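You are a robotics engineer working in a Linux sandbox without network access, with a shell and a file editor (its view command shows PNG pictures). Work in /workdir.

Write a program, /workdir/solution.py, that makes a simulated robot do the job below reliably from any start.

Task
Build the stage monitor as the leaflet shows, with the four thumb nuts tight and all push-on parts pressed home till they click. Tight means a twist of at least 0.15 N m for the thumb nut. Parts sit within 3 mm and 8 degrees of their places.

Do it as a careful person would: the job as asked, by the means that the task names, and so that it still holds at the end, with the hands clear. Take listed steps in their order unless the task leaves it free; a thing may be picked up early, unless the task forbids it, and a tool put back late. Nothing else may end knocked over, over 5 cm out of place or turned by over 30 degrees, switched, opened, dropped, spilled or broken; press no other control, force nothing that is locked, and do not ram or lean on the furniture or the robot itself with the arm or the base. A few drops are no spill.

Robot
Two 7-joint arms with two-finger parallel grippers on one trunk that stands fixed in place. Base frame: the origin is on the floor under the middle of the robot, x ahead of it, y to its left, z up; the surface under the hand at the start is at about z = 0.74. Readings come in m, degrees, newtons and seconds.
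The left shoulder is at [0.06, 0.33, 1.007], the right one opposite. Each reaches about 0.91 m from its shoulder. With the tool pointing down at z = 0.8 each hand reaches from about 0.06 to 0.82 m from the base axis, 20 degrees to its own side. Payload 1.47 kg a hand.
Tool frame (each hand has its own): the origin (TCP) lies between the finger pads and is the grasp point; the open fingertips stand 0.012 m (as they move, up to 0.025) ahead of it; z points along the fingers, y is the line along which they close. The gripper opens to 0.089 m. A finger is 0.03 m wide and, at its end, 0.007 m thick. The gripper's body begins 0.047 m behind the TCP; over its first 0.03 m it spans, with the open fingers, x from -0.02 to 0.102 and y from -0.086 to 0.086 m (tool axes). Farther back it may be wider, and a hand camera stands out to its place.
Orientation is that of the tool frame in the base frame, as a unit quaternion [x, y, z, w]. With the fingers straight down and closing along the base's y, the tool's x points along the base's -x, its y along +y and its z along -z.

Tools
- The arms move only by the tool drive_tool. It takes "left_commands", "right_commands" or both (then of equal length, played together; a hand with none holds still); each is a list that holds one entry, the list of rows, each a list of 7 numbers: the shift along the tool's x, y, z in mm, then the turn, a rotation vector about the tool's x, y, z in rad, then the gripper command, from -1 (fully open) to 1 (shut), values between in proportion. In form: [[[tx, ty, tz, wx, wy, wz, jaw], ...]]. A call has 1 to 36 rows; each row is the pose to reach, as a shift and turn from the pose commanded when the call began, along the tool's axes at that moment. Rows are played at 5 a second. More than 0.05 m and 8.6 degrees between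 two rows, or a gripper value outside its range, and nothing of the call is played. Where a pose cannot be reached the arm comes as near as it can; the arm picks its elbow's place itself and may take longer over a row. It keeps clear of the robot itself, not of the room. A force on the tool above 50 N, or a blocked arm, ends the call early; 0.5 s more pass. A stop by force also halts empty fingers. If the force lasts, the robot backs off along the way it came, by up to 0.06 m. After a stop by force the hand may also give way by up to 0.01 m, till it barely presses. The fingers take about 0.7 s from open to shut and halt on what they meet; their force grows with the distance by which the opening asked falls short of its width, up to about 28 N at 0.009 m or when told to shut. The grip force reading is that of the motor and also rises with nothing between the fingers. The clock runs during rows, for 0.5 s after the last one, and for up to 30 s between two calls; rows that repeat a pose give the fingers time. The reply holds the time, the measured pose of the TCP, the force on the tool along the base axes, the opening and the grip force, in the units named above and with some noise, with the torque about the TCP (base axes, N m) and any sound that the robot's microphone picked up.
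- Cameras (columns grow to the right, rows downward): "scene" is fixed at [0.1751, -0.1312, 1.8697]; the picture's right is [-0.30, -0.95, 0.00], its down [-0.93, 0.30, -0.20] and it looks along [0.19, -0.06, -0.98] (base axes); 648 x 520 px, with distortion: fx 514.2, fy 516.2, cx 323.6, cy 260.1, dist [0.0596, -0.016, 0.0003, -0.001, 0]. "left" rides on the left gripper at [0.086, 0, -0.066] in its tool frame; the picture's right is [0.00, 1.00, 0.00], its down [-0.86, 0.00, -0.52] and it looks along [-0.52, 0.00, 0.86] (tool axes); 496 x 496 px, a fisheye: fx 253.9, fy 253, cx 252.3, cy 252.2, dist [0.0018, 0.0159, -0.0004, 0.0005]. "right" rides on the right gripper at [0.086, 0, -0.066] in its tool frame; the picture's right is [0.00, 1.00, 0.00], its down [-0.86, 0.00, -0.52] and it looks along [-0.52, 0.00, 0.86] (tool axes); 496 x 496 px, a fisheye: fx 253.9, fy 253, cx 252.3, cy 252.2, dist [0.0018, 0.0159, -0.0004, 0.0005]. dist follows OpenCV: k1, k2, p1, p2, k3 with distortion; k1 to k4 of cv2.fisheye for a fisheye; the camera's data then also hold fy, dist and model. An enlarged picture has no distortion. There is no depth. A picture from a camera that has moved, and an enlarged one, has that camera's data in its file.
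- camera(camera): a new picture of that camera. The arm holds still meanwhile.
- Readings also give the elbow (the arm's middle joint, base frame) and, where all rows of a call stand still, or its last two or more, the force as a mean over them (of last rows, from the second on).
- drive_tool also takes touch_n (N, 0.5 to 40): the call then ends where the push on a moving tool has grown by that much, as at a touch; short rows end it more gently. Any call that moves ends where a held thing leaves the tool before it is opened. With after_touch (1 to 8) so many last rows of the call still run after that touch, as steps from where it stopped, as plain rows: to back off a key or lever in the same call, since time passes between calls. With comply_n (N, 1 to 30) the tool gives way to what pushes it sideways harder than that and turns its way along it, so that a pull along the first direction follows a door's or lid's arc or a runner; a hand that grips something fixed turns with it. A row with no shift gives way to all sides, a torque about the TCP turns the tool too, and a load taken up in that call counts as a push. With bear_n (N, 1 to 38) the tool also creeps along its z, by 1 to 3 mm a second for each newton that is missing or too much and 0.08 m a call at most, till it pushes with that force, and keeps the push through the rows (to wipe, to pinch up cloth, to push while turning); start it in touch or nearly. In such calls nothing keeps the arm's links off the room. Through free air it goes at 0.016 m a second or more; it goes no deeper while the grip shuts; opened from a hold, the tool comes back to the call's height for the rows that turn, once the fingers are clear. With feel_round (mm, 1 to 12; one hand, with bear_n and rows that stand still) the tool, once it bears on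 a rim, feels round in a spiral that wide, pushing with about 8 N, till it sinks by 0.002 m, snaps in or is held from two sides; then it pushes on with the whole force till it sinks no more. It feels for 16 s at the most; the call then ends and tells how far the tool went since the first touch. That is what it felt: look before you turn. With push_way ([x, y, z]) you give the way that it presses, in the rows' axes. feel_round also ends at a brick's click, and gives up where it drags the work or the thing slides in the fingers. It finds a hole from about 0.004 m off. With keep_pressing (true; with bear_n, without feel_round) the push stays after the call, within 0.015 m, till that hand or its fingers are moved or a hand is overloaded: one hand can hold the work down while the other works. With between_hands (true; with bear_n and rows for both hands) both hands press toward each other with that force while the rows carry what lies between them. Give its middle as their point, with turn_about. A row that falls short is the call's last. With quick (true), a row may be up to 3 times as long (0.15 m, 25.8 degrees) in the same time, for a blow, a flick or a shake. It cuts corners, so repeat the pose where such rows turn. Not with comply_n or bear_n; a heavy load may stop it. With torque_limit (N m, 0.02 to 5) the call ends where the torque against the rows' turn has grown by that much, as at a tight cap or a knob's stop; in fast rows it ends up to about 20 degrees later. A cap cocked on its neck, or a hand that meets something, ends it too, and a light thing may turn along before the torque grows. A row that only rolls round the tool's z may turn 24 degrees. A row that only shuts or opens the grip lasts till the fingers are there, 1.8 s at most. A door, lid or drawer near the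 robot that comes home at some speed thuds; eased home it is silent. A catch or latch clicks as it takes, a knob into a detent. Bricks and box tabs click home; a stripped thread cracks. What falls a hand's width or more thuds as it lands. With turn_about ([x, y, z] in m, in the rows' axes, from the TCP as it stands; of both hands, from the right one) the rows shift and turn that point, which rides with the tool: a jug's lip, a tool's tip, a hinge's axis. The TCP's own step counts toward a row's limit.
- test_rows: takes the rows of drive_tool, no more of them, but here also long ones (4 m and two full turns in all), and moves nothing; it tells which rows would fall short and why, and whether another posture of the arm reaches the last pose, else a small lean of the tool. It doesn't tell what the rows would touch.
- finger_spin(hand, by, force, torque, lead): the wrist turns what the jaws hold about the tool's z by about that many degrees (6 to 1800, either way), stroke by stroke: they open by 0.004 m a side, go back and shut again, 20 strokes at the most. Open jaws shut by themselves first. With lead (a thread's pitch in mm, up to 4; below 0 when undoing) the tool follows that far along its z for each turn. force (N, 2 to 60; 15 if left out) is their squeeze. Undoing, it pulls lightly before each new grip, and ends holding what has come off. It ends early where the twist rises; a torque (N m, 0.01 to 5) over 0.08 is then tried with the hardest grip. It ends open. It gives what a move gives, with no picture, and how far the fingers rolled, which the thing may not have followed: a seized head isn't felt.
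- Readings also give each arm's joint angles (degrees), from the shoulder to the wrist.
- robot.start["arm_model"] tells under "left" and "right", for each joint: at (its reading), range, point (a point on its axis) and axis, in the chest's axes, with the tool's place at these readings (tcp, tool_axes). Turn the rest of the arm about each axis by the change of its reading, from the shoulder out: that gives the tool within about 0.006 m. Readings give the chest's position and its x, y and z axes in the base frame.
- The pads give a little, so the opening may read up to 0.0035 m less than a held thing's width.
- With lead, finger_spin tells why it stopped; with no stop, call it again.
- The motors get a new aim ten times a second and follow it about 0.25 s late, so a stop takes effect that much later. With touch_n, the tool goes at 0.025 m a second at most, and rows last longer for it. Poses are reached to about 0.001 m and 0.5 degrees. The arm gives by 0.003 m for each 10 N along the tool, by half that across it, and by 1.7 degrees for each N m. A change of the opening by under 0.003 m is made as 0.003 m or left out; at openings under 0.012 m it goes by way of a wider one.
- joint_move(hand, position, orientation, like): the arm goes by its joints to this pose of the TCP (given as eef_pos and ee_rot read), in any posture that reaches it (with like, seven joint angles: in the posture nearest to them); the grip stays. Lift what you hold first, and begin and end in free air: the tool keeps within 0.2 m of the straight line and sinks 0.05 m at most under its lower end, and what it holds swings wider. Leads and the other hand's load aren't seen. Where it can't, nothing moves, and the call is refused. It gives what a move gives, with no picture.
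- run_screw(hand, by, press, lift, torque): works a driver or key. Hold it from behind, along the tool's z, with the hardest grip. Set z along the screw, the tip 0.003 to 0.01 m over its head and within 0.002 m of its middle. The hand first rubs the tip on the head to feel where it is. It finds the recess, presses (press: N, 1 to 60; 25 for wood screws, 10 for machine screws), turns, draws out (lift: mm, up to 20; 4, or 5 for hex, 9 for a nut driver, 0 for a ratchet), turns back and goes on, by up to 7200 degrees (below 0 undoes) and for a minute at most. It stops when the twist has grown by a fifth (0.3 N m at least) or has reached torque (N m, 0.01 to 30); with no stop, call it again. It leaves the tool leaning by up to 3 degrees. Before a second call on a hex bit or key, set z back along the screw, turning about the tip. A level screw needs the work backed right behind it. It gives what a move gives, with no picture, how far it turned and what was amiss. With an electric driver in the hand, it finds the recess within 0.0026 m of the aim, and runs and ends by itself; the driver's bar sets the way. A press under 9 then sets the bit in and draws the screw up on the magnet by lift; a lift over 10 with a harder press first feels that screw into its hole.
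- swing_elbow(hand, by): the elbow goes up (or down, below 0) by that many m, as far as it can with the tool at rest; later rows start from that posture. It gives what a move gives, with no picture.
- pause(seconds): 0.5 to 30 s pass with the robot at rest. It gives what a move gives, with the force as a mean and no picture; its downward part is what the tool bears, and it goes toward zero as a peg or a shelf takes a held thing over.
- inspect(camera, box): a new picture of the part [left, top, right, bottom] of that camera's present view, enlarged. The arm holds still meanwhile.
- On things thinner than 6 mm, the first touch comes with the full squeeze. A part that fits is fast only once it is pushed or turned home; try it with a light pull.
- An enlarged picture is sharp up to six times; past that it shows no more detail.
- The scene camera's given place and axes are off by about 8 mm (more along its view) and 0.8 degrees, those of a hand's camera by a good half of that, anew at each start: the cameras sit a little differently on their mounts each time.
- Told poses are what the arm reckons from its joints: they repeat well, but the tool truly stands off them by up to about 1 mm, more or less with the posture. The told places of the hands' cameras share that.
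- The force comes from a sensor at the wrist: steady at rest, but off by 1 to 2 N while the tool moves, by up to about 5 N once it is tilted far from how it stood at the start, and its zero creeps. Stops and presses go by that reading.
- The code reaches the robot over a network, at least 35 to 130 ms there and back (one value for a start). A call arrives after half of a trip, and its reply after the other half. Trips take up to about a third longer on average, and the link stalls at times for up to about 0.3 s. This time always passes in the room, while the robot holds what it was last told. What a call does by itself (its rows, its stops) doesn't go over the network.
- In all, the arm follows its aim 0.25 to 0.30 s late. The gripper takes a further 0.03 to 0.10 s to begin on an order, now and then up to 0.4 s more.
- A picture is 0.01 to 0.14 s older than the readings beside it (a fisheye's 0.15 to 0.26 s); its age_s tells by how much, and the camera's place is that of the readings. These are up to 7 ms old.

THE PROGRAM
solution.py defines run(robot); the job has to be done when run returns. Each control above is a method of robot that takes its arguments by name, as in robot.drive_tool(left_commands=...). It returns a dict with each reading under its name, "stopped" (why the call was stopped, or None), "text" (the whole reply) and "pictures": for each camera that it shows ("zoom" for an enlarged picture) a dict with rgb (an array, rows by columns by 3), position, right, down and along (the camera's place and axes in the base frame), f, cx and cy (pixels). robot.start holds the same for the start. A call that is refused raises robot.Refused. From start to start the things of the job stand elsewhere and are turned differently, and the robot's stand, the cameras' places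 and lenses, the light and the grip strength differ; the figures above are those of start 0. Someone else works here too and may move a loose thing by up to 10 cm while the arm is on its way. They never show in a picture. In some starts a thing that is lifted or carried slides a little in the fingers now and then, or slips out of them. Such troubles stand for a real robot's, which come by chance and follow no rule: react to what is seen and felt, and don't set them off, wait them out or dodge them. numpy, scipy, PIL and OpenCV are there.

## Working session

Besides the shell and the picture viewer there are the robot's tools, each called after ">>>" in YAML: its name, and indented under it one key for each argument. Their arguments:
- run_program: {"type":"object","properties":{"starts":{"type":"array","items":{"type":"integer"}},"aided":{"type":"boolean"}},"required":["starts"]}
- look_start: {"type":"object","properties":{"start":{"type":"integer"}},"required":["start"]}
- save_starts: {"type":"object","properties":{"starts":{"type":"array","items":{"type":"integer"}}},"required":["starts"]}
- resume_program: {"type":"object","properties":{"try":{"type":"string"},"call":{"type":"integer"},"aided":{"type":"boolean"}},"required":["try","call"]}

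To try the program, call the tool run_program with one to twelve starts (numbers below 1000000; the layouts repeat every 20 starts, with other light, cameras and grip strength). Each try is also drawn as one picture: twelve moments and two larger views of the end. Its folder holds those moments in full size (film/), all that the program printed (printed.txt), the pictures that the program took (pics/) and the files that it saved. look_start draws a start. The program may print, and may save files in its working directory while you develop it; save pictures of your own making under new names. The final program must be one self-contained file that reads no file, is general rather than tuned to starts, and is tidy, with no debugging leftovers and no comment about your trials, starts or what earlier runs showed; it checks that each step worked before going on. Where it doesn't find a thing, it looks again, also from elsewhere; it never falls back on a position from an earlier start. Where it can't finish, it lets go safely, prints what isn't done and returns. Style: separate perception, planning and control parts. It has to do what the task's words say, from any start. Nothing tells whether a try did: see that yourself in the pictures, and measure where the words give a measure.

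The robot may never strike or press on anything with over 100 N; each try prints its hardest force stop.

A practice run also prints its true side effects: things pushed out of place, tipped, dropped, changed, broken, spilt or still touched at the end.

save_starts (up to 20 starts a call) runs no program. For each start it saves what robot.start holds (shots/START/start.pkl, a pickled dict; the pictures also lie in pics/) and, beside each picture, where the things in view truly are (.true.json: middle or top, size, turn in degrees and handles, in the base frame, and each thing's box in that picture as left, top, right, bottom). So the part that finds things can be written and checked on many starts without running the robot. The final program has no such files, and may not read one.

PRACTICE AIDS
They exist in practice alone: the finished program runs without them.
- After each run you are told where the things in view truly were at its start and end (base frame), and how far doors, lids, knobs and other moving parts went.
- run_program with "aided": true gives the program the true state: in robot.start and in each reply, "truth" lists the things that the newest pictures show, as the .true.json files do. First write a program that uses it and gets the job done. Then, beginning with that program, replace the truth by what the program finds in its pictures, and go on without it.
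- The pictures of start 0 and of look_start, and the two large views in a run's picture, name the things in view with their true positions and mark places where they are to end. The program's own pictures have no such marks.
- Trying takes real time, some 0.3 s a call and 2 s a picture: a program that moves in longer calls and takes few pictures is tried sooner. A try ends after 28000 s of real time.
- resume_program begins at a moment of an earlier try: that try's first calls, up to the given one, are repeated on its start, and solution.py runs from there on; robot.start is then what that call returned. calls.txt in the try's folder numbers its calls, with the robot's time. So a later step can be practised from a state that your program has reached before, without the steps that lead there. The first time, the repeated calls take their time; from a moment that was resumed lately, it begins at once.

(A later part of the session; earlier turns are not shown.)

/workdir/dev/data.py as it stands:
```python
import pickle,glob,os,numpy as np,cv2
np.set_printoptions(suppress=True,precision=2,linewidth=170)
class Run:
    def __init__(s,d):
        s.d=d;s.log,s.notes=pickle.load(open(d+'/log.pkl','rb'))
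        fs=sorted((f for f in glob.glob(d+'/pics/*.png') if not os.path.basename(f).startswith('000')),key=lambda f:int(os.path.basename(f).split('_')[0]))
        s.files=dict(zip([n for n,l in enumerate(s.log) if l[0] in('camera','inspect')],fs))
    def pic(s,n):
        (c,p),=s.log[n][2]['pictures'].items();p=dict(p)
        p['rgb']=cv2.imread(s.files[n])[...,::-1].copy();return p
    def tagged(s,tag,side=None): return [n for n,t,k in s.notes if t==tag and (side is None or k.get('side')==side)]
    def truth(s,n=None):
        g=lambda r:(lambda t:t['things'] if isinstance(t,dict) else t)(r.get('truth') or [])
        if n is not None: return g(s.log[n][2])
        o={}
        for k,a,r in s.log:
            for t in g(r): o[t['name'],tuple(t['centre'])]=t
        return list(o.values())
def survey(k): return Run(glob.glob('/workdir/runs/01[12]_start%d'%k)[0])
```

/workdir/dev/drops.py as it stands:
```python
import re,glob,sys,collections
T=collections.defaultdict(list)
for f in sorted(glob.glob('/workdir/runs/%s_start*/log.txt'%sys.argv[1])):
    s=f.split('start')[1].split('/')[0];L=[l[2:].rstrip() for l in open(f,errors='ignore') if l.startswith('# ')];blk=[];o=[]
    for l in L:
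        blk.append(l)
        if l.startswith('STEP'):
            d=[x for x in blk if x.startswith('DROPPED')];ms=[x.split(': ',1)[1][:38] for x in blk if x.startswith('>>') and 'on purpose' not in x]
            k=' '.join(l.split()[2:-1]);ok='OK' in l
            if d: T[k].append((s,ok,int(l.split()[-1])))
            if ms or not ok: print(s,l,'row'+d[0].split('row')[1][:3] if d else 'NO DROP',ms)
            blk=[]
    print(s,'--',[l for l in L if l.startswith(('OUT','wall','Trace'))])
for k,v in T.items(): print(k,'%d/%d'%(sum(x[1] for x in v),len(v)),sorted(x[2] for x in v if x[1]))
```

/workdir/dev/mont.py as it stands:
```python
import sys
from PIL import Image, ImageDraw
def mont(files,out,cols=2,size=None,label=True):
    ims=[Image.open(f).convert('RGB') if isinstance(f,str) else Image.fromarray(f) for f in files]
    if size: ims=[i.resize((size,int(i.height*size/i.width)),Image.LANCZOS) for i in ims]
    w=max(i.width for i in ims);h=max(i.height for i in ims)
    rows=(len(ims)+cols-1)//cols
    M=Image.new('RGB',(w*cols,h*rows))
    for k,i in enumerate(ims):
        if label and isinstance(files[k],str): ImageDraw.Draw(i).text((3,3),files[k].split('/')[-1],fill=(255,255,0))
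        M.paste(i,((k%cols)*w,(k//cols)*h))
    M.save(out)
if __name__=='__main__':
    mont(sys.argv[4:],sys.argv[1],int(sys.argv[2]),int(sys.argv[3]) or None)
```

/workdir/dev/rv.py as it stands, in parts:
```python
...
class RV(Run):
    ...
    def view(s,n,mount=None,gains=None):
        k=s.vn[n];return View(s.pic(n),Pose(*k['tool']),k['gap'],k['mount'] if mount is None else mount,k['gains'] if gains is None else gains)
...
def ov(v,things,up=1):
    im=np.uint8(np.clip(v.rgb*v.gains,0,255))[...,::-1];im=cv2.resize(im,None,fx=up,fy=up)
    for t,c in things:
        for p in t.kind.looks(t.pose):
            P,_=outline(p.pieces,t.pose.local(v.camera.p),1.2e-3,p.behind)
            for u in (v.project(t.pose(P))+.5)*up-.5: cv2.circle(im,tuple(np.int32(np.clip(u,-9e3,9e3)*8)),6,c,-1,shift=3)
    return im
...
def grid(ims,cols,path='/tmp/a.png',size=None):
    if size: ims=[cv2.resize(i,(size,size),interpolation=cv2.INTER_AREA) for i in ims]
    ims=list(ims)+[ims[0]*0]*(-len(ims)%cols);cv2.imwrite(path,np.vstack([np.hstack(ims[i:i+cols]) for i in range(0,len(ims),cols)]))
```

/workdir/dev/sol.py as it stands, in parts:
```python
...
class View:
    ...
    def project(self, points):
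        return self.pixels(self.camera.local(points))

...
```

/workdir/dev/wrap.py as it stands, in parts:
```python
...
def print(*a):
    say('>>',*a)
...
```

```bash
cd /workdir && cat src/g_job.py src/a_geometry.py
```

```text
@dataclass
class Load:
    """A part in a hand, and the move that it is on."""
    hand: Hand
    move: Move
    gripped: Pose  # in the tool's frame, as the fingers shut on it
    held: Pose  # likewise, as it was last seen

    @property
    def kind(self):
        return self.move.thing.kind

    @property
    def thing(self):
        return Thing(self.kind, self.hand.pose @ self.held)

    @property
    def is_held(self):
        return self.hand.holds(self.move.grip)

    @property
    def shape(self):
        return self.held(skin(self.kind.solid, 0.008))


class Carrier:
    """Takes loose parts up and puts them down, in their seats or elsewhere."""

    def __init__(self, crew, scout):
        self.crew, self.scout, self.bench, self.planner = crew, scout, crew.bench, crew.planner
        self.load, self.last_seen = None, None

    def fetch(self, kind, place):
        """Takes up a part of the kind in a grip that can bring it to its seat."""
        for _ in range(5):
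            self.scout.find([kind], self.last_seen)
            things, seat = self.bench.of_kind(kind), self.bench.seat(place)
            if not things:
                raise Mishap("it is nowhere to be seen")
            if move := self.planner.to_seat(things, seat):
                return self.pick(move)
            for thing in things if kind is BAR else ():
                if moves := self.planner.relay(thing, seat):
                    self.pick(moves[0])
                    return self.hand_over(moves[1])
            self.rearrange(things, seat)
        raise Mishap("it still lies awkwardly")

    def rearrange(self, things, seat):
        """Lays one of the things so that it is easier to take."""
        for thing in things:
            if move := self.planner.detour(thing, seat):
                self.pick(move)
                return self.set_down(move.aim, move.put.joints)
        self.last_seen = things[0].middle
        self.bench.distrust(things[0])
        raise Mishap("no hand can get a grip on it")

    def sight(self, hand, thing, views):
        """The thing as a new look shows it, together with earlier views if they agree."""
        hand.look()
        views.append(hand.camera.close_up(thing))
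        now = refine(thing, views, 4 * MM)
        if now.support < 0.7 * thing.support:
            now = best([now, refine(now, views[-1:], 3 * MM, rise=0.3)])
        if now.support < max(0.55 * thing.support, 0.3):
            raise Mishap("it is no longer where it was")
        return Thing(thing.kind, now.pose, thing.support)

    def pick(self, move):
        """Comes down on a loose thing, following it by sight, and grips it."""
        thing, grip, views = move.thing, move.grip, []
        hold = thing.pose(move.hold)

        def tool_for(now):
            twist = now.pose.R @ thing.pose.R.T
            spin = turn_z(np.degrees(np.arctan2(twist[1, 0] - twist[0, 1], twist[0, 0] + twist[1, 1])))
            return Pose(now.pose(move.hold), spin) @ move.pick.tool.shifted(-hold)

        self.last_seen = thing.middle
        hand = self.crew.approach(move.pick, grip.gap)
        try:
            now = self.sight(hand, thing, views)
            clear = thing.top[2] - hold[2] + grip.depth + 0.012
            if self.crew.lower(hand, tool_for(now).shifted(UP * clear), move.pick.joints):
                raise Mishap("the hand met something on the way down")
            now = self.sight(hand, now, views)
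        finally:
            self.bench.forget(thing)
        tool = tool_for(now)
        if hand.feel(tool.shifted(UP * move.pick.lift), 5):
            if hand.pose.p[2] > tool.p[2] + 3.5 * MM:
                raise Mishap("the fingers met something on the way down")
            hand.glide(hand.pose.shifted(UP * MM))
        self.grip(hand, now, move)

    def grip(self, hand, thing, move):
        """Shuts the fingers on the thing, which centres it between them."""
        hand.set_gap(0)
        if not hand.holds(move.grip):
            hand.set_gap(move.grip.gap)
            self.bench.distrust(thing)
            raise Mishap("the fingers did not close on it")
        held = hand.pose.inverse() @ thing.pose
        held = held.shifted((0, -held(move.hold)[1], 0))
        self.load = Load(hand, move, held, held)

    def lower(self, pose, joints):
        """Takes the load to that pose; tells whether it touched something on the way down."""
        load = self.load
        touched = self.crew.lower(load.hand, pose @ load.held.inverse(), joints, load.shape)
        self.check_load()
        return touched

    def check_load(self):
        if not self.load.is_held:
            raise Mishap("it slipped out of the fingers")

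    def sight_load(self, spread, margin=0.3):
        """Takes anew how the load sits in the fingers, from where the hand has just looked.

        That it has slid far is believed only if this fits better by the margin.
        """
        load = self.load
        thing = Thing(load.kind, load.hand.pose @ load.gripped)
        view = load.hand.camera.close_up(thing)
        pivot = load.hand.pose @ Pose(load.move.grip.on_pad)
        now = adjust(thing, [view], pivot, spread, 3 * MM)
        if now.support < 0.55:
            slid = best(adjust(Thing(load.kind, thing.pose.shifted(-UP * slide * MM)), [view], pivot,
                               np.multiply(spread, 2), 5 * MM) for slide in (0, 3, 6))
            if now.support < 0.3 or slid.support > now.support + margin:
                now = slid
        if now.support < 0.3:
            raise Mishap("it has shifted in the fingers")
        load.held = load.hand.pose.inverse() @ now.pose

    def let_go(self):
        load, self.load = self.load, None
        self.last_seen = load.thing.middle
        load.hand.set_gap(load.move.grip.gap)

    def set_down(self, pose, joints):
        """Lays the load down at that pose, or on whatever it meets above it."""
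        if not self.lower(pose.shifted(UP * 0.012), joints):
            self.load.hand.feel(self.load.hand.aim.shifted(-UP * 0.016), 4)
        self.let_go()

    def put_back(self):
        """Empties the hand: a part that it still holds goes back to where it lay."""
        if self.load and not self.load.is_held:
            self.let_go()
        if load := self.load:
            pose, joints = load.move.thing.pose, load.move.pick.joints
            if pose.p[2] > SWING_HEIGHT:
                pose, joints = self.planner.spare_place(load.hand.side, load.thing, load.held)
            self.crew.call(load.hand.side)
            self.set_down(pose, joints)

    def hand_over(self, move):
        """Holds up the bar that is in one hand, and takes it with the other."""
        giver, hand = self.load, self.crew.hands[move.pick.side]
        self.crew.carry(giver.hand, giver.move.put.tool, giver.move.put.joints, giver.shape)
        self.check_load()
        giver.hand.look()
        self.sight_load((3, 1, 1, 10, 3, 1))
        giver.hand.glide(giver.move.aim @ giver.held.inverse())
        standoff, thing, views = move.pick.tool @ Pose((0, 0, -0.09)), giver.thing, []
        hand.parked = False
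        hand.set_gap(move.grip.gap)
        hand.swing(standoff, move.pick.joints)
        try:
            for back in (0.03, 0):
                hand.look()
                views.append(hand.camera.close_up(thing))
                thing = adjust(thing, views, move.pick.tool, (3, 3, 3, 4, 2, 2), 4 * MM)
                if hand.feel(thing.pose @ move.grip.tool @ Pose((0, 0, -back)), 5, 5 * MM):
                    raise Mishap("the taking hand met something")
            self.grip(hand, thing, move)
        except Mishap:
            hand.glide(standoff)
            raise
        giver.hand.set_gap(giver.move.grip.gap)
        giver.hand.glide(giver.hand.aim @ Pose((0, 0, -0.07)))
        self.crew.call(hand.side)

    def insert(self, place):
        """Lets the load down into its seat and lets go."""
        load, bench = self.load, self.bench
        hand, kind, put = load.hand, load.kind, load.move.put
        aim = bench.cabinet.inverse() @ load.move.aim
        for attempt in range(5):
            if self.lower((bench.cabinet @ aim).shifted(UP * (kind.entry + 0.006)), put.joints):
                hand.glide(hand.pose.shifted(UP * 0.01))
            if not bench.sight_cabinet(hand.look(), bench.seat(place).p, [load.thing]):
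                raise Mishap("the cabinet is not where it was")
            self.sight_load((2, 1, 1, 1.5, 4, 3), 0.05 if attempt % 2 else 0.3)
            tool = bench.cabinet @ aim @ load.held.inverse()
            enough = tool.p[2] + min(max(put.lift, kind.proud) + (2.5 + attempt) * MM, kind.play)
            hand.glide(tool.shifted(UP * (kind.entry + 0.003)))
            hand.feel(tool.shifted(UP * (put.lift - 1.5 * MM)), 4, 2 * MM)
            if hand.pose.p[2] > enough and (attempt or kind is not GASKET):
                hand.feel_round(8, 3 * MM)
            self.check_load()
            if hand.pose.p[2] < enough:
                return self.let_go()
            hand.glide(hand.pose.at_height(tool.p[2] + kind.entry + 0.006))
        raise Mishap("it does not go into its seat")


class Builder:
    """Works through the leaflet: has each part put in its seat, fastens it and checks it."""

    TRIES = 9
    NUT_TORQUE, NUT_PITCH = 0.22, 0.8  # N m, and mm a turn
    PUSHES = (22, 38, None)  # N

    def __init__(self, robot):
        self.bench = Bench()
        self.crew = Crew(robot, self.bench)
        self.scout, self.planner = Scout(self.crew), self.crew.planner
        self.carrier = Carrier(self.crew, self.scout)
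        self.to_do = [(kind, place) for kind in LEAFLET_ORDER for place in kind.seats]
        self.clicks_before = 0

    def build(self):
        if not self.persist("looking round", self.scout.get_bearings):
            return
        for step in list(self.to_do):
            if self.persist(step[0].name, self.fit, *step):
                self.to_do.remove(step)
            elif step not in self.bench.built:
                return

    def persist(self, name, task, *step):
        """Tries a task, each time a little differently, till it works; tells whether it did."""
        for attempt in range(self.TRIES):
            self.planner.daring = 0.5 * attempt
            try:
                if attempt:
                    self.recover(step)
                task(*step)
                return True
            except Mishap as mishap:
                print(f"{name}: {mishap}")
        return False

    def recover(self, step):
        """Frees the hands after a mishap, and finds out whether the step's part is in its seat."""
        self.carrier.put_back()
        self.crew.back_off(self.crew.working)
        if step in self.bench.built and not self.scout.confirm(*step):
            self.bench.built.remove(step)
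        elif self.bench.cabinet_lost:
            self.scout.find_cabinet()

    def fit(self, kind, place):
        if (kind, place) not in self.bench.built:
            self.carrier.fetch(kind, place)
            self.clicks_before = self.crew.clicks
            self.carrier.insert(place)
            self.bench.built.append((kind, place))
        if kind.press_gap is not None:
            self.fasten(kind, place)
        self.crew.rise(self.crew.working)
        self.examine(kind, place)

    def examine(self, kind, place):
        hand = self.crew.working
        if not (self.bench.sight_cabinet(hand.look(), self.bench.seat(place).p)
                and self.bench.shows_seated(hand.camera, kind, place)):
            raise Mishap("it is not to be seen in its seat")

    def fasten(self, kind, place):
        """Screws or presses home the part that stands in its seat, and gauges it by touch.

        A nut gets a second turn from a new grip, at the height that the gauge gives.
        """
        stance, seat = self.planner.pressing(kind, place, self.crew.working.side), self.bench.seat(place)
        hand = self.crew.approach(stance, kind.press_gap)
        self.examine(kind, place)
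        home = stance.tool.shifted(self.bench.seat(place).p - seat.p)
        self.crew.carry(hand, home.shifted(UP * (kind.play + 0.01)), stance.joints)
        proud = self.gauge(hand, home)
        for _ in range(2 if kind is NUT else 1):
            if kind is NUT:
                self.tighten(hand, home.shifted(UP * proud))
            else:
                self.press(hand)
            hand.glide(hand.pose.at_height(home.p[2] + proud + 5 * MM))
            home = hand.aim.at_height(home.p[2])
            hand.set_gap(kind.press_gap)
            proud = self.gauge(hand, home)
        if kind is not NUT and self.crew.clicks == self.clicks_before:
            raise Mishap("it did not click")
        if proud > 3 * MM:
            raise Mishap(f"it stands {proud / MM:.0f} mm too high")

    def gauge(self, hand, home):
        """How far above the pose home the fingertips touch what is under them."""
        if not hand.feel(hand.aim.at_height(home.p[2] - 5 * MM), 4, 2 * MM):
            raise Mishap("the fingertips do not find it")
        return hand.pose.p[2] - home.p[2]

    def press(self, hand):
        """Pushes harder and harder till the part has clicked."""
        for force in self.PUSHES:
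            hand.push_down(force)
            if self.crew.clicks > self.clicks_before:
                return

    def tighten(self, hand, top):
        """Runs a nut down and tightens it; at top the shut fingertips touch it."""
        hand.glide(top.shifted(UP * 5 * MM))
        hand.set_gap(NUT.width + 0.01)
        tool = top.shifted(-UP * 6 * MM)
        if hand.feel(tool, 5) and hand.pose.p[2] > tool.p[2] + 3 * MM:
            raise Mishap("the fingers do not get round it")
        if not any(hand.screw(self.NUT_TORQUE, self.NUT_PITCH) for _ in range(4)):
            raise Mishap("it turns without getting tight")

    def stand_clear(self):
        self.carrier.put_back()
        for hand in self.crew.hands.values():
            self.crew.rise(hand)


def run(robot):
    builder = Builder(robot)
    builder.build()
    builder.persist("letting go", builder.stand_clear)
    for kind, place in builder.to_do:
        state = "in its seat but not shown to be fast" if (kind, place) in builder.bench.built else "not fitted"
        print(f"Not done: the {kind.name} at {place[:2]} mm on the cabinet is {state}.")
"""Builds the stage monitor of the leaflet with a two-armed robot.

Sections: geometry, the things of the job, perception, planning, control, the job.
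Lengths are in metres and angles in degrees unless a name or a factor says otherwise.
"""
import itertools
from dataclasses import dataclass, replace
from functools import cache, cached_property

import cv2
import numpy as np
from scipy import ndimage
from scipy.spatial import ConvexHull
from scipy.spatial.transform import Rotation

# ======================================================================================
# Geometry
# ======================================================================================

MM = 1e-3
UP = np.array([0.0, 0.0, 1.0])


def unit(vectors):
    vectors = np.asarray(vectors, float)
    return vectors / np.maximum(np.linalg.norm(vectors, axis=-1, keepdims=True), 1e-12)


def turn(rotvec):
    """Rotation matrix of a rotation vector in radians."""
    return cv2.Rodrigues(np.asarray(rotvec, float))[0]


def turn_z(angle):
    return turn(UP * np.radians(angle))


def turn_onto(a, b):
    """The shortest rotation that takes the direction a to the direction b."""
    axis = np.cross(a, b)
    if np.linalg.norm(axis) < 1e-9:
        axis = np.cross(a, np.roll(a, 1) + [0.3, -0.2, 0.1])
    return turn(unit(axis) * np.radians(angle_between(a, b)))


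def angle_between(a, b):
    return np.degrees(np.arccos(np.clip(unit(a) @ unit(b), -1, 1)))


def bearing(vector):
    return np.degrees(np.arctan2(vector[1], vector[0]))


def wrap(angle):
    return (angle + 180) % 360 - 180


def facing(heading, tilt=0.0, roll=0.0):
    """Tool axes with the fingers down and the camera's side toward the heading.

    A positive tilt raises the camera's side; roll leans the tool along its closing line.
    """
    down = turn_z(heading) @ np.diag([1.0, -1.0, -1.0])
    return down @ Rotation.from_euler("yx", [tilt, roll], degrees=True).as_matrix()


class Pose:
    """A place and axes; calling it maps points from its own frame to the outer one."""

    def __init__(self, p=(0, 0, 0), R=np.eye(3)):
        self.p, self.R = np.array(p, float), np.array(R, float)

    def __call__(self, points):
        return np.asarray(points) @ self.R.T + self.p

    def __matmul__(self, other):
        return Pose(self(other.p), self.R @ other.R)

    def local(self, points):
        return (np.asarray(points) - self.p) @ self.R

    def inverse(self):
        return Pose(-self.p @ self.R, self.R.T)

    def shifted(self, shift):
        return Pose(self.p + shift, self.R)

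    def at_height(self, z):
        return Pose([self.p[0], self.p[1], z], self.R)

    def nudged(self, twist):
        """Shifted by twist[:3] and turned by twist[3:], both along its own axes."""
        return self @ Pose(twist[:3], turn(twist[3:6]))

    @property
    def axis(self):
        return self.R[:, 2]

    @property
    def heading(self):
        return bearing(self.R[:, 0])


def line(start, goal, step, swing=8.0):
    """Evenly spaced poses that lead from start to goal."""
    twist = Rotation.from_matrix(start.R.T @ goal.R).as_rotvec()
    count = max(np.linalg.norm(goal.p - start.p) / step, np.degrees(np.linalg.norm(twist)) / swing)
    shares = np.linspace(0, 1, int(count) + 2)[1:]
    return [Pose(start.p + (goal.p - start.p) * s, start.R @ turn(twist * s)) for s in shares]
```

```bash
cd /workdir && cat dev/rv.py dev/drop.py && cat dev/build.sh dev/py && python3 dev/drops.py 020 | cut -c1-220 | head -70
```

```text
from data import *
from sol import *
import sol
from mont import mont
KINDS={k.name:k for k in [*LEAFLET_ORDER,*TRAYS.values(),CABINET]}
class RV(Run):
    def __init__(s,d):
        super().__init__(d if '/' in d else '/workdir/runs/'+d);s.vn={n:k for n,t,k in s.notes if t=='view'};s.adj=[(n,k) for n,t,k in s.notes if t=='adjust']
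    def view(s,n,mount=None,gains=None):
        k=s.vn[n];return View(s.pic(n),Pose(*k['tool']),k['gap'],k['mount'] if mount is None else mount,k['gains'] if gains is None else gains)
    def state(s,n):
        st=[k for m,t,k in s.notes if t=='state' and m<=n][-1];return st
    def bench(s,n):
        st=s.state(n);b=Bench();b.cabinet=Pose(*st['cab']);b.area=Thing(WORK_AREA,Pose(*st.get('area',st['cab'])));b.leaflet=st.get('leaflet') and Thing(LEAFLET,Pose(*st['leaflet']));b.built=[(KINDS[n],p) for n,p in st['built']]
        for n,p,R,su in st['things']:
            t=Thing(KINDS[n],Pose(p,R),su)
            if 'tray' in n: b.trays[t.kind]=t
            else: b.loose.append(t)
        return b
    def planner(s,b): return Planner({h:Arm(s.log[0][2],h) for h in('left','right')},b)
def ov(v,things,up=1):
    im=np.uint8(np.clip(v.rgb*v.gains,0,255))[...,::-1];im=cv2.resize(im,None,fx=up,fy=up)
    for t,c in things:
        for p in t.kind.looks(t.pose):
            P,_=outline(p.pieces,t.pose.local(v.camera.p),1.2e-3,p.behind)
            for u in (v.project(t.pose(P))+.5)*up-.5: cv2.circle(im,tuple(np.int32(np.clip(u,-9e3,9e3)*8)),6,c,-1,shift=3)
    return im
def showadj(r,n,who=None,up=1):
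    out=[]
    for m,k in r.adj:
        if m==n and (who is None or who==k['who']):
            K=KINDS[k['kind']];out.append(ov(r.view(k['views'][-1]),[(Thing(K,Pose(*k['a'])),(0,0,255)),(Thing(K,Pose(*k['b'])),(0,255,0))],up))
    return out
def grid(ims,cols,path='/tmp/a.png',size=None):
    if size: ims=[cv2.resize(i,(size,size),interpolation=cv2.INTER_AREA) for i in ims]
    ims=list(ims)+[ims[0]*0]*(-len(ims)%cols);cv2.imwrite(path,np.vstack([np.hstack(ims[i:i+cols]) for i in range(0,len(ims),cols)]))

# ---------------------------------------------------------------- dev: forced drops
_D=dict(armed=False,step=None,rng=None)
_lower=Carrier.lower
def _lower2(c,pose,joints):
    if _D['rng'] is None: _D['rng']=np.random.default_rng(int(abs(Logged.me.start['left_eef_pos'][0]*1e4+Logged.me.start['right_eef_pos'][1]*1e7)))
    key=len(c.bench.built),c.load.kind.name
    if key!=_D['step']:
        _D['step']=key
        if _D['rng'].random()<DROP_P.get(c.load.kind.name,.6): _D['armed']=c.load
    return _lower(c,pose,joints)
Carrier.lower=_lower2
_follow=Hand.follow
def _follow2(h,poses):
    load,_D['armed']=_D['armed'],False
    if not load: return _follow(h,poses)
    cut=min(int(_D['rng'].integers(3,13)),len(poses)-1);poses=poses[:cut+1]
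    steps=[h.aim.inverse()@p for p in poses];jaw=float(np.clip(1-2*(load.move.grip.width+.006)/FULL_GAP,-1,1))
    rows=[[*(s.p/MM).tolist(),*Rotation.from_matrix(s.R).as_rotvec().tolist(),1. if i<cut-1 else jaw] for i,s in enumerate(steps)]
    h.order('drive_tool',poses[-1],**{h.side+'_commands':[rows]})
    h.drive([h.aim]*2)
    say('DROPPED',_td(load.thing),'row',cut,'gap %.1f'%(h.gap*1e3))
    raise Mishap('dropped on purpose')
Hand.follow=_follow2
def _build(s):
    if not s.persist("looking round",s.scout.get_bearings): return
    for step in list(s.to_do):
        if _tm.time()-Logged.me.w0>WALL: return say('OUT OF TIME')
        t=Logged.me.t
        if s.persist(step[0].name,s.fit,*step): s.to_do.remove(step);say('STEP OK',step[0].name,'%.0f'%(Logged.me.t-t))
        else:
            say('STEP FAILED',step[0].name,'%.0f'%(Logged.me.t-t));s.persist('letting go',s.stand_clear)
            if step not in s.bench.built:
                if step[0] in (GASKET,WOOFER): return
                step[0].count-=1
Builder.build=_build
_find=Scout.find
def _find2(s,*a):
    if _tm.time()-Logged.me.w0>WALL+300: raise Mishap('out of time')
    return _find(s,*a)
Scout.find=_find2
#!/bin/bash
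# usage: build.sh [extra files...]  -> solution.py with dev logging
cd /workdir; cat src/*.py "$@" dev/wrap.py > solution.py; cat src/*.py > dev/sol.py; python3 -c "import ast;ast.parse(open('solution.py').read())"
#!/bin/bash
cd /workdir/dev; PYTHONPATH=/workdir/dev:$PYTHONPATH exec python3 "$@"
76 STEP FAILED woofer 2160 row 11 ['it is nowhere to be seen', 'the fingers met something on the way d', 'out of time', 'out of time']
76 -- ['wall 7218 sim 2712 calls 1227']
77 STEP OK thumb nut 1695 row 7  ['it is no longer where it was']
77 STEP FAILED thumb nut 1410 NO DROP ['no hand can get a grip on it', 'it is no longer where it was', 'no hand can get a grip on it', 'no hand can get a grip on it', 'no hand can get a grip on it']
77 -- ['OUT OF TIME', 'wall 7958 sim 3970 calls 2463']
79 STEP FAILED gasket 2300 row 12 ['it is nowhere to be seen', 'it is nowhere to be seen', 'it is nowhere to be seen', 'it is nowhere to be seen']
79 -- ['wall 6980 sim 2666 calls 1409']
80 STEP OK thumb nut 319 NO DROP ['it is no longer where it was']
80 STEP FAILED thumb nut 177 NO DROP ['the left arm refused a move: it found ', 'the left arm refused a move: it found ', 'the left arm refused a move: it found ', 'the left arm refused a move: it found ', 'the left arm 
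80 -- ['OUT OF TIME', 'wall 10058 sim 4560 calls 1604']
81 STEP FAILED port tube 153 row 12 ['no hand can get a grip on it', 'no hand can get a grip on it', 'no hand can get a grip on it', 'no hand can get a grip on it']
81 STEP FAILED woofer 3542 row 6  ['it is nowhere to be seen', 'it is nowhere to be seen', 'out of time', 'out of time']
81 -- ['wall 9411 sim 4052 calls 1839']
83 STEP FAILED thumb nut 1265 row 3  ['it turns without getting tight', 'it turns without getting tight', 'it turns without getting tight', 'it turns without getting tight']
83 -- ['OUT OF TIME', 'wall 8304 sim 3895 calls 1311']
85 STEP OK tweeter 196 row 8  ["the right hand's move ended early: sto"]
85 STEP OK horn 226 row 6  ['it did not click']
85 STEP FAILED level knob 1951 row 12 ['it does not go into its seat', 'it does not go into its seat', 'no hand can get a grip on it', 'no hand can get a grip on it']
85 -- ['OUT OF TIME', 'wall 8886 sim 4193 calls 2310']
86 STEP OK port tube 248 row 8  ['it is no longer where it was']
86 STEP OK thumb nut 460 row 5  ['it is no longer where it was', 'it is no longer where it was']
86 STEP OK thumb nut 293 NO DROP ['the fingers did not close on it']
86 STEP FAILED thumb nut 256 NO DROP ['it is no longer where it was', 'it is no longer where it was', 'the left arm refused a move: it found ', 'the left arm refused a move: it found ', 'the left arm refused a move: it f
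86 STEP FAILED guard bar 401 NO DROP ['no hand can get a grip on it', 'no hand can get a grip on it', 'no hand can get a grip on it', 'no hand can get a grip on it', 'out of time']
86 -- ['OUT OF TIME', 'wall 7027 sim 2892 calls 1338']
87 STEP OK gasket 692 row 11 ['the fingers did not close on it', 'it is nowhere to be seen']
87 STEP OK thumb nut 325 row 7  ['the hand met something on the way down']
87 STEP FAILED thumb nut 1258 row 9  ['it turns without getting tight', 'it turns without getting tight', 'it turns without getting tight', 'it turns without getting tight']
87 -- ['OUT OF TIME', 'wall 6494 sim 3174 calls 1081']
88 STEP OK port tube 217 row 5  ['it is no longer where it was', 'it is no longer where it was']
88 STEP FAILED gasket 2263 row 12 ['it is nowhere to be seen', 'it is nowhere to be seen', 'it is nowhere to be seen', 'it is nowhere to be seen']
88 -- ['wall 7180 sim 2705 calls 1500']
90 STEP FAILED woofer 3511 row 7  ['it is nowhere to be seen', 'it is nowhere to be seen', 'out of time', 'out of time']
90 -- ['wall 9419 sim 4011 calls 1784']
91 STEP OK gasket 770 row 12 ['it is nowhere to be seen']
91 STEP FAILED thumb nut 1272 row 5  ['it turns without getting tight', 'it turns without getting tight', 'it turns without getting tight', 'it turns without getting tight']
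91 -- ['OUT OF TIME', 'wall 6732 sim 3258 calls 1044']
port tube 14/15 [115, 120, 123, 124, 140, 140, 141, 143, 147, 167, 200, 201, 217, 248]
gasket 8/10 [102, 103, 107, 112, 121, 127, 692, 770]
woofer 3/6 [118, 121, 157]
thumb nut 13/16 [269, 273, 280, 287, 297, 298, 303, 315, 325, 460, 484, 489, 1695]
tweeter 4/4 [118, 120, 126, 196]
guard bar 2/2 [300, 2633]
horn 2/2 [117, 226]
fuse 1/1 [225]
level knob 0/1 []
```

```bash
cd /workdir && cat > /tmp/v1.py <<'E'
from rv import *
cases=[(76,413,'woofer'),(81,453,'woofer'),(90,409,'woofer'),(79,283,'gasket'),(88,370,'gasket'),(87,228,'gasket'),(91,230,'gasket')]
ims=[]
for s,n,name in cases:
    r=RV(f'020_start{s}')
    ns=[m for m in sorted(r.vn) if m>=n][:40]
    w=[m for m in ns if r.view(m).fisheye is not None]
    t=[x for x in r.truth(w[0]) if name in x['name']]
    print(s,w[:5],[{k:(np.round(v,3) if not isinstance(v,(str,dict)) else v) for k,v in x.items() if k not in('box','handles')} for x in t])
    v=r.view(w[0]);im=ov(v,[])
    if t:
        u=v.project(np.array(t[0]['centre']));u=np.int32(u)
        M=cv2.getRectSubPix(im,(160,160),(float(u[0]),float(u[1])));im=cv2.resize(M,(400,400),interpolation=cv2.INTER_CUBIC)
    ims.append(cv2.resize(im,(400,400)))
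grid(ims,4)
E
dev/py /tmp/v1.py
```

```text
76 [413, 433, 437, 441, 445] [{'name': 'woofer gasket', 'centre': array([ 0.44, -0.14,  0.84]), 'size': array([0.11, 0.11, 0.01]), 'yaw': np.float64(-180.0), 'tilt': np.int64(0), 'foot_top_z': array([0.84, 0.84])}, {'name': 'yellow-cone woofer', 'centre': array([ 0.46, -0.01,  0.81]), 'size': array([0.11, 0.11, 0.07]), 'yaw': np.float64(174.0), 'tilt': np.int64(23), 'foot_top_z': array([0.75, 0.87])}]
81 [453, 467, 471, 475, 479] [{'name': 'woofer gasket', 'centre': array([ 0.54, -0.14,  0.84]), 'size': array([0.11, 0.11, 0.01]), 'yaw': np.float64(180.0), 'tilt': np.int64(0), 'foot_top_z': array([0.84, 0.84])}, {'name': 'yellow-cone woofer', 'centre': array([ 0.59, -0.01,  0.83]), 'size': array([0.11, 0.11, 0.07]), 'yaw': np.float64(85.0), 'tilt': np.int64(0), 'foot_top_z': array([0.79, 0.87])}]
90 [409, 423, 427, 431, 435] [{'name': 'woofer gasket', 'centre': array([ 0.49, -0.14,  0.84]), 'size': array([0.11, 0.11, 0.01]), 'yaw': np.float64(-90.0), 'tilt': np.int64(0), 'foot_top_z': array([0.84, 0.84])}, {'name': 'yellow-cone woofer', 'centre': array([ 0.54, -0.  ,  0.83]), 'size': array([0.11, 0.11, 0.07]), 'yaw': np.float64(-105.0), 'tilt': np.int64(0), 'foot_top_z': array([0.79, 0.87])}]
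79 [283, 294, 305, 313, 320] [{'name': 'woofer gasket', 'centre': array([0.47, 0.  , 0.79]), 'size': array([0.11, 0.11, 0.01]), 'yaw': np.float64(75.0), 'tilt': np.int64(149), 'foot_top_z': array([0.75, 0.82])}]
88 [370, 383, 398, 405, 411] [{'name': 'woofer gasket', 'centre': array([0.41, 0.01, 0.84]), 'size': array([0.11, 0.11, 0.01]), 'yaw': np.float64(-86.0), 'tilt': np.int64(45), 'foot_top_z': array([0.79, 0.88])}]
87 [228, 235, 239, 243, 249] [{'name': 'woofer gasket', 'centre': array([ 0.49, -0.1 ,  0.78]), 'size': array([0.11, 0.11, 0.01]), 'yaw': np.float64(-90.0), 'tilt': np.int64(25), 'foot_top_z': array([0.74, 0.81])}]
91 [230, 240, 248, 256, 263] [{'name': 'woofer gasket', 'centre': array([0.41, 0.05, 0.8 ]), 'size': array([0.11, 0.11, 0.01]), 'yaw': np.float64(-154.0), 'tilt': np.int64(41), 'foot_top_z': array([0.75, 0.85])}]
```

View /tmp/a.png

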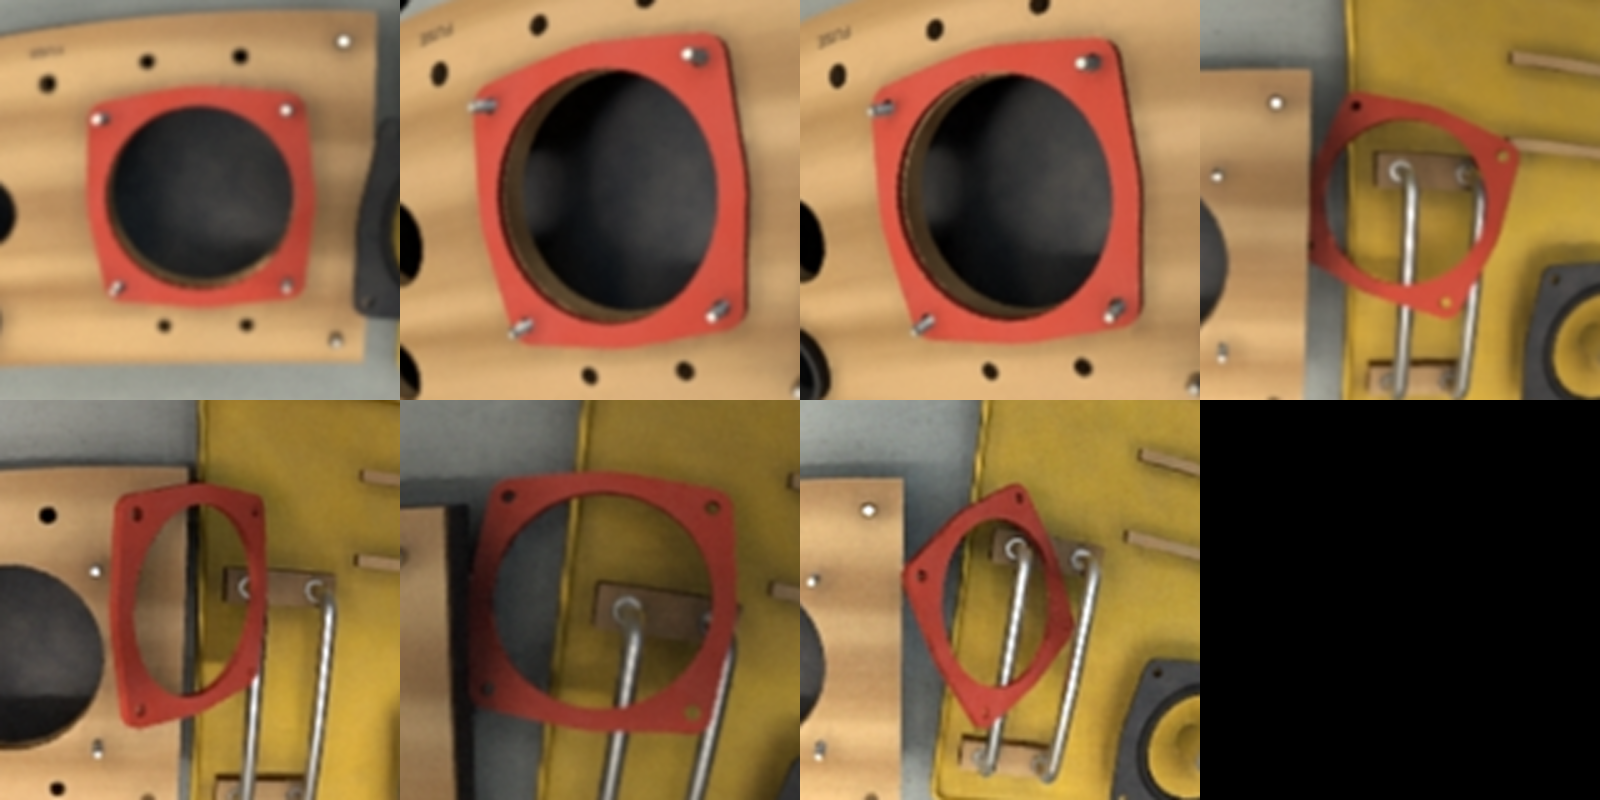

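```bash
cd /workdir && for s in 83 87 91; do echo == $s; n=$(grep -a -n "turns without" runs/020_start$s/log.txt | head -1 | cut -d: -f1); d=$(head -$n runs/020_start$s/log.txt | grep -a -n DROPPED | tail -1 | cut -d: -f1); sed -n "${d},${n}p" runs/020_start$s/log.txt | grep -a -E "^#|finger_spin|spin" | cut -c1-210 | grep -v "^# search" | head -40; done
```

```text
== 83
# DROPPED thumb nut [434 -390 822] t94 s1.00 row 3 gap 0.0
# >> thumb nut: dropped on purpose
# LETGO thumb nut [434 -390 822] t94 s1.00 above aim -26.6
# ==== thumb nut (45, 17, 8.5) call 817 t 1594
# study thumb nut [432 -416 751] t0 s0.96 [844, 848, 852] -> thumb nut [432 -416 751] t1 s0.91 4.0s
# admit thumb nut [432 -416 751] t1 s0.91
# PICK r [432 -416 751] t1 c1.9(g0.2 p1.3 u0.3) gap31 h-89/-14 t1/0 lift0.0
# sight thumb nut [857] s0.94 [0.2 0.1 -0.0] [-0.1 0.0 0.1] at [432.5 -416.1 751.0] t1
# sight thumb nut [857, 862] s0.88 [0.1 0.2 0.5] [-0.0 0.0 -0.1] at [432.6 -415.8 751.5] t1
#    feel 5 short -0.3 side [0.2 0.1] 
# fit cabinet [868] s0.97 [0.6 0.2 0.3] [0.0 0.0 0.0] at [488.0 -203.8 798.8] t0
# fit cabinet [868] s0.97 [0.6 0.2 0.3] [0.0 0.0 0.0] at [488.0 -203.8 798.8] t0
# fit cabinet [868] s0.98 [0.0 0.0 0.1] [0.0 0.0 -0.0] at [488.1 -203.8 798.8] t0
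# sight_load thumb nut [869] s0.90 [-0.5 -0.1 -0.2] [-0.1 0.2 -0.0] at [531.8 -186.3 869.3] t0
#    feel 4 short 10.1 side [0.5 0.1] T
# LETGO thumb nut [532 -187 854] t0 s1.00 above aim -0.3
# fit cabinet [878] s0.96 [-0.0 -0.3 0.2] [0.0 0.0 -0.0] at [488.0 -204.0 798.7] t0
# fit cabinet [878] s0.95 [-0.0 -0.3 0.2] [0.0 0.0 -0.0] at [488.0 -204.0 798.7] t0
# fit cabinet [878] s0.96 [0.0 0.0 0.0] [0.0 0.0 0.0] at [488.0 -204.0 798.7] t0
# seated thumb nut 879 True s1.00 [-0.4 -0.5 0.2] t0.0
#    feel 4 short 5.6 side [0.2 0.0] T
# gauge 0.6 clicks 0
#    feel 5 short -0.1 side [0.3 0.0] 
# >> thumb nut: it turns without getting tight
== 87
# DROPPED thumb nut [584 -287 898] t0 s1.00 row 9 gap 0.0
# >> thumb nut: dropped on purpose
# LETGO thumb nut [584 -287 898] t0 s1.00 above aim 44.6
# ==== thumb nut (45, 17, 8.5) call 946 t 1937
# study thumb nut [575 -335 846] t0 s0.96 [971, 975, 979] -> thumb nut [574 -335 846] t1 s0.86 4.7s
# admit thumb nut [574 -335 846] t1 s0.86
# PICK r [574 -335 846] t1 c0.4(g0.0 p0.0 u0.3) gap31 h91/105 t1/0 lift0.0
# sight thumb nut [984] s0.95 [0.2 -0.1 -0.2] [0.0 -0.0 -0.1] at [574.3 -334.8 845.8] t1
# sight thumb nut [984, 989] s0.97 [0.0 -0.0 0.4] [-0.0 0.0 -0.2] at [574.3 -334.9 846.2] t1
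#    feel 5 short -0.1 side [0.1 -0.0] 
# fit cabinet [995] s0.94 [-0.2 0.1 -0.3] [0.0 0.0 0.0] at [538.6 -304.2 798.2] t0
# fit cabinet [995] s0.94 [-0.2 0.1 -0.3] [0.0 0.0 0.0] at [538.6 -304.2 798.2] t0
# fit cabinet [995] s0.94 [0.0 -0.0 -0.0] [0.0 0.0 -0.0] at [538.6 -304.2 798.2] t0
# sight_load thumb nut [996] s0.85 [-0.6 0.0 -0.2] [-0.0 -0.9 -0.0] at [584.1 -288.1 868.6] t1
#    feel 4 short 1.6 side [0.5 -0.5] 
# LETGO thumb nut [584 -288 854] t0 s1.00 above aim 0.3
# fit cabinet [1004] s0.97 [-0.2 -0.2 -0.2] [0.0 0.0 -0.0] at [538.4 -304.3 798.3] t0
# fit cabinet [1004] s0.97 [-0.2 -0.2 -0.2] [0.0 0.0 -0.0] at [538.4 -304.3 798.3] t0
# fit cabinet [1004] s0.98 [0.0 -0.0 -0.1] [0.0 0.0 -0.0] at [538.4 -304.3 798.2] t0
# seated thumb nut 1005 True s0.96 [0.3 0.2 -0.1] t0.1
#    feel 4 short 6.0 side [0.2 -0.0] T
# gauge 1.0 clicks 0
#    feel 5 short -0.2 side [-0.3 -0.2] 
# >> thumb nut: it turns without getting tight
== 91
# DROPPED thumb nut [349 -411 828] t0 s1.00 row 5 gap 0.0
# >> thumb nut: dropped on purpose
# LETGO thumb nut [349 -411 828] t0 s1.00 above aim -25.7
# ==== thumb nut (-45, 107, 8.5) call 812 t 1698
# study thumb nut [357 -430 751] t0 s0.92 [834, 838, 842] -> thumb nut [356 -431 752] t1 s0.87 4.4s
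# admit thumb nut [356 -431 752] t1 s0.87
# PICK r [356 -431 752] t1 c2.9(g1.5 p0.9 u0.3) gap31 h31/90 t1/0 lift0.0
# sight thumb nut [847] s0.80 [-0.1 -0.2 0.0] [-0.0 0.0 -0.3] at [356.3 -430.9 751.8] t1
# sight thumb nut [847, 852] s0.63 [0.1 -0.1 0.3] [-0.1 0.0 -0.2] at [356.4 -431.0 752.1] t1
#    feel 5 short -0.0 side [0.6 -0.1] 
# fit cabinet [858] s0.89 [-0.6 1.0 -0.4] [0.0 0.0 0.1] at [440.1 -153.0 798.1] t0
# fit cabinet [858] s0.94 [-0.8 1.0 -0.5] [0.0 0.0 0.1] at [440.0 -153.0 798.0] t0
# fit cabinet [858] s0.97 [0.0 -0.0 -0.2] [0.0 0.0 -0.0] at [440.0 -153.0 797.8] t0
# sight_load thumb nut [859] s0.93 [0.5 -0.1 0.0] [0.0 -0.1 0.0] at [395.6 -47.1 868.2] t0
#    feel 4 short 3.1 side [0.1 0.2] T
# LETGO thumb nut [395 -46 855] t0 s1.00 above aim 1.3
# fit cabinet [867] s0.78 [-1.0 0.2 0.0] [0.0 0.0 -0.1] at [438.8 -152.9 798.5] t0
# fit cabinet [867] s0.76 [-1.0 0.2 0.0] [0.0 0.0 -0.1] at [438.8 -152.9 798.5] t0
# fit cabinet [867] s0.75 [0.0 0.0 -0.1] [0.0 0.0 -0.0] at [438.8 -152.9 798.4] t0
# fit cabinet [867] s0.26 [0.5 0.4 0.2] [0.0 0.0 -0.3] at [454.0 -152.9 798.7] t0
# fit cabinet [867] s0.24 [0.1 0.0 0.1] [0.0 0.0 -0.1] at [454.1 -152.9 798.8] t0
# fit cabinet [867] s0.72 [-7.9 -11.8 -0.2] [0.0 0.0 -0.1] at [438.8 -152.8 798.3] t0
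# fit cabinet [867] s0.70 [-0.0 -0.1 -0.1] [0.0 0.0 0.0] at [438.8 -152.9 798.2] t0
# fit cabinet [867] s0.72 [6.0 -11.8 -0.2] [0.0 0.0 -0.1] at [438.8 -152.8 798.3] t0
# fit cabinet [867] s0.70 [0.0 -0.1 -0.1] [0.0 0.0 -0.0] at [438.9 -152.9 798.2] t0
# fit cabinet [867] s0.79 [12.7 0.0 0.0] [0.0 0.0 -0.0] at [438.7 -153.0 798.5] t0
# fit cabinet [867] s0.76 [0.3 0.2 0.0] [0.0 0.0 -0.1] at [438.8 -152.9 798.6] t0
# fit cabinet [867] s0.71 [5.9 11.7 0.0] [0.0 0.0 -0.0] at [438.8 -153.5 798.5] t0
# fit cabinet [867] s0.77 [0.1 0.6 0.1] [0.0 0.0 -0.1] at [438.8 -153.0 798.6] t0
# fit cabinet [867] s0.68 [-8.0 11.7 0.1] [0.0 0.0 -0.1] at [438.9 -153.5 798.6] t0
# fit cabinet [867] s0.79 [-0.0 0.6 0.1] [0.0 0.0 -0.0] at [438.8 -153.0 798.7] t0
# seated thumb nut 868 True s0.99 [0.0 0.2 2.5] t0.0
#    feel 4 short 5.2 side [0.3 0.2] T
# gauge 0.2 clicks 0
#    feel 5 short 0.2 side [-0.1 -0.5] 
# >> thumb nut: it turns without getting tight
```

```bash
cd /workdir && cat > /tmp/v2.py <<'E'
from rv import *
ims=[]
for s,ns,at in [(83,(844,862,879),(432,-416)),(87,(971,989,1005),(574,-335)),(91,(834,852,868),(356,-431))]:
    r=RV(f'020_start{s}')
    for n in ns:
        tr=r.truth(n) or r.truth(n-1)
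        print(s,n,[(np.round(x['centre'],3).tolist(),int(x['tilt'])) for x in tr if 'nut' in x['name']])
        ims.append(cv2.resize(ov(r.view(n),[]),(400,400)))
    print([l for l in open(f'/workdir/runs/020_start{s}/log.txt',errors='ignore') if l.startswith('# gauge')][:14])
r=RV('020_start83')
ks=[(m,k) for m,k in r.adj if k['kind']=='thumb nut' and k['who']=='sight'][:4]
for m,k in ks[1:]: ims.append(cv2.resize(ov(r.view(k['views'][-1]),[]),(400,400)))
grid(ims,3)
E
dev/py /tmp/v2.py
```

```text
83 844 [([0.442, -0.098, 0.854], 0), ([0.433, -0.417, 0.751], 180), ([0.443, -0.188, 0.854], 0), ([0.533, -0.097, 0.854], 0)]
83 862 [([0.442, -0.098, 0.854], 0), ([0.433, -0.417, 0.751], 180), ([0.443, -0.188, 0.854], 0), ([0.533, -0.097, 0.854], 0)]
83 879 [([0.442, -0.098, 0.854], 0), ([0.533, -0.188, 0.854], 180), ([0.443, -0.188, 0.854], 0), ([0.533, -0.097, 0.854], 0)]
['# gauge 1.3 clicks 0\n', '# gauge -0.2 clicks 1\n', '# gauge 0.6 clicks 0\n', '# gauge -0.5 clicks 1\n', '# gauge 5.9 clicks 0\n', '# gauge 1.1 clicks 0\n', '# gauge 1.2 clicks 0\n', '# gauge 5.4 clicks 0\n', '# gauge 0.8 clicks 0\n', '# gauge 0.6 clicks 0\n', '# gauge 5.2 clicks 0\n', '# gauge 0.6 clicks 0\n', '# gauge 0.4 clicks 0\n', '# gauge 0.6 clicks 0\n']
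87 971 [([0.494, -0.288, 0.854], 0), ([0.574, -0.335, 0.846], 180), ([0.584, -0.197, 0.854], 0), ([0.493, -0.197, 0.854], 0)]
87 989 [([0.494, -0.288, 0.854], 0), ([0.574, -0.335, 0.846], 180), ([0.584, -0.197, 0.854], 0), ([0.493, -0.197, 0.854], 0)]
87 1005 [([0.494, -0.288, 0.854], 0), ([0.584, -0.287, 0.854], 180), ([0.584, -0.197, 0.854], 0), ([0.493, -0.197, 0.854], 0)]
['# gauge 0.8 clicks 0\n', '# gauge -0.4 clicks 1\n', '# gauge 0.6 clicks 0\n', '# gauge -0.4 clicks 1\n', '# gauge 5.6 clicks 0\n', '# gauge 1.0 clicks 0\n', '# gauge 1.1 clicks 0\n', '# gauge 5.8 clicks 0\n', '# gauge 1.1 clicks 0\n', '# gauge 1.1 clicks 0\n', '# gauge 5.8 clicks 0\n', '# gauge 1.2 clicks 0\n', '# gauge 1.2 clicks 0\n', '# gauge 1.0 clicks 0\n']
91 834 [([0.285, -0.431, 0.751], 0), ([0.485, -0.047, 0.854], 0), ([0.356, -0.431, 0.751], 180), ([0.394, -0.137, 0.854], 0)]
91 852 [([0.285, -0.431, 0.751], 0), ([0.485, -0.047, 0.854], 0), ([0.356, -0.431, 0.751], 180), ([0.394, -0.137, 0.854], 0)]
91 868 [([0.285, -0.431, 0.751], 0), ([0.485, -0.047, 0.854], 0), ([0.394, -0.047, 0.854], 180), ([0.394, -0.137, 0.854], 0)]
['# gauge 0.2 clicks 0\n', '# gauge -0.9 clicks 1\n', '# gauge -0.2 clicks 0\n', '# gauge -1.3 clicks 1\n', '# gauge 5.6 clicks 0\n', '# gauge 0.9 clicks 0\n', '# gauge 0.8 clicks 0\n', '# gauge 5.5 clicks 0\n', '# gauge 0.6 clicks 0\n', '# gauge 0.4 clicks 0\n', '# gauge 0.2 clicks 0\n', '# gauge 1.4 clicks 0\n', '# gauge 1.5 clicks 0\n', '# gauge 1.1 clicks 0\n']
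```

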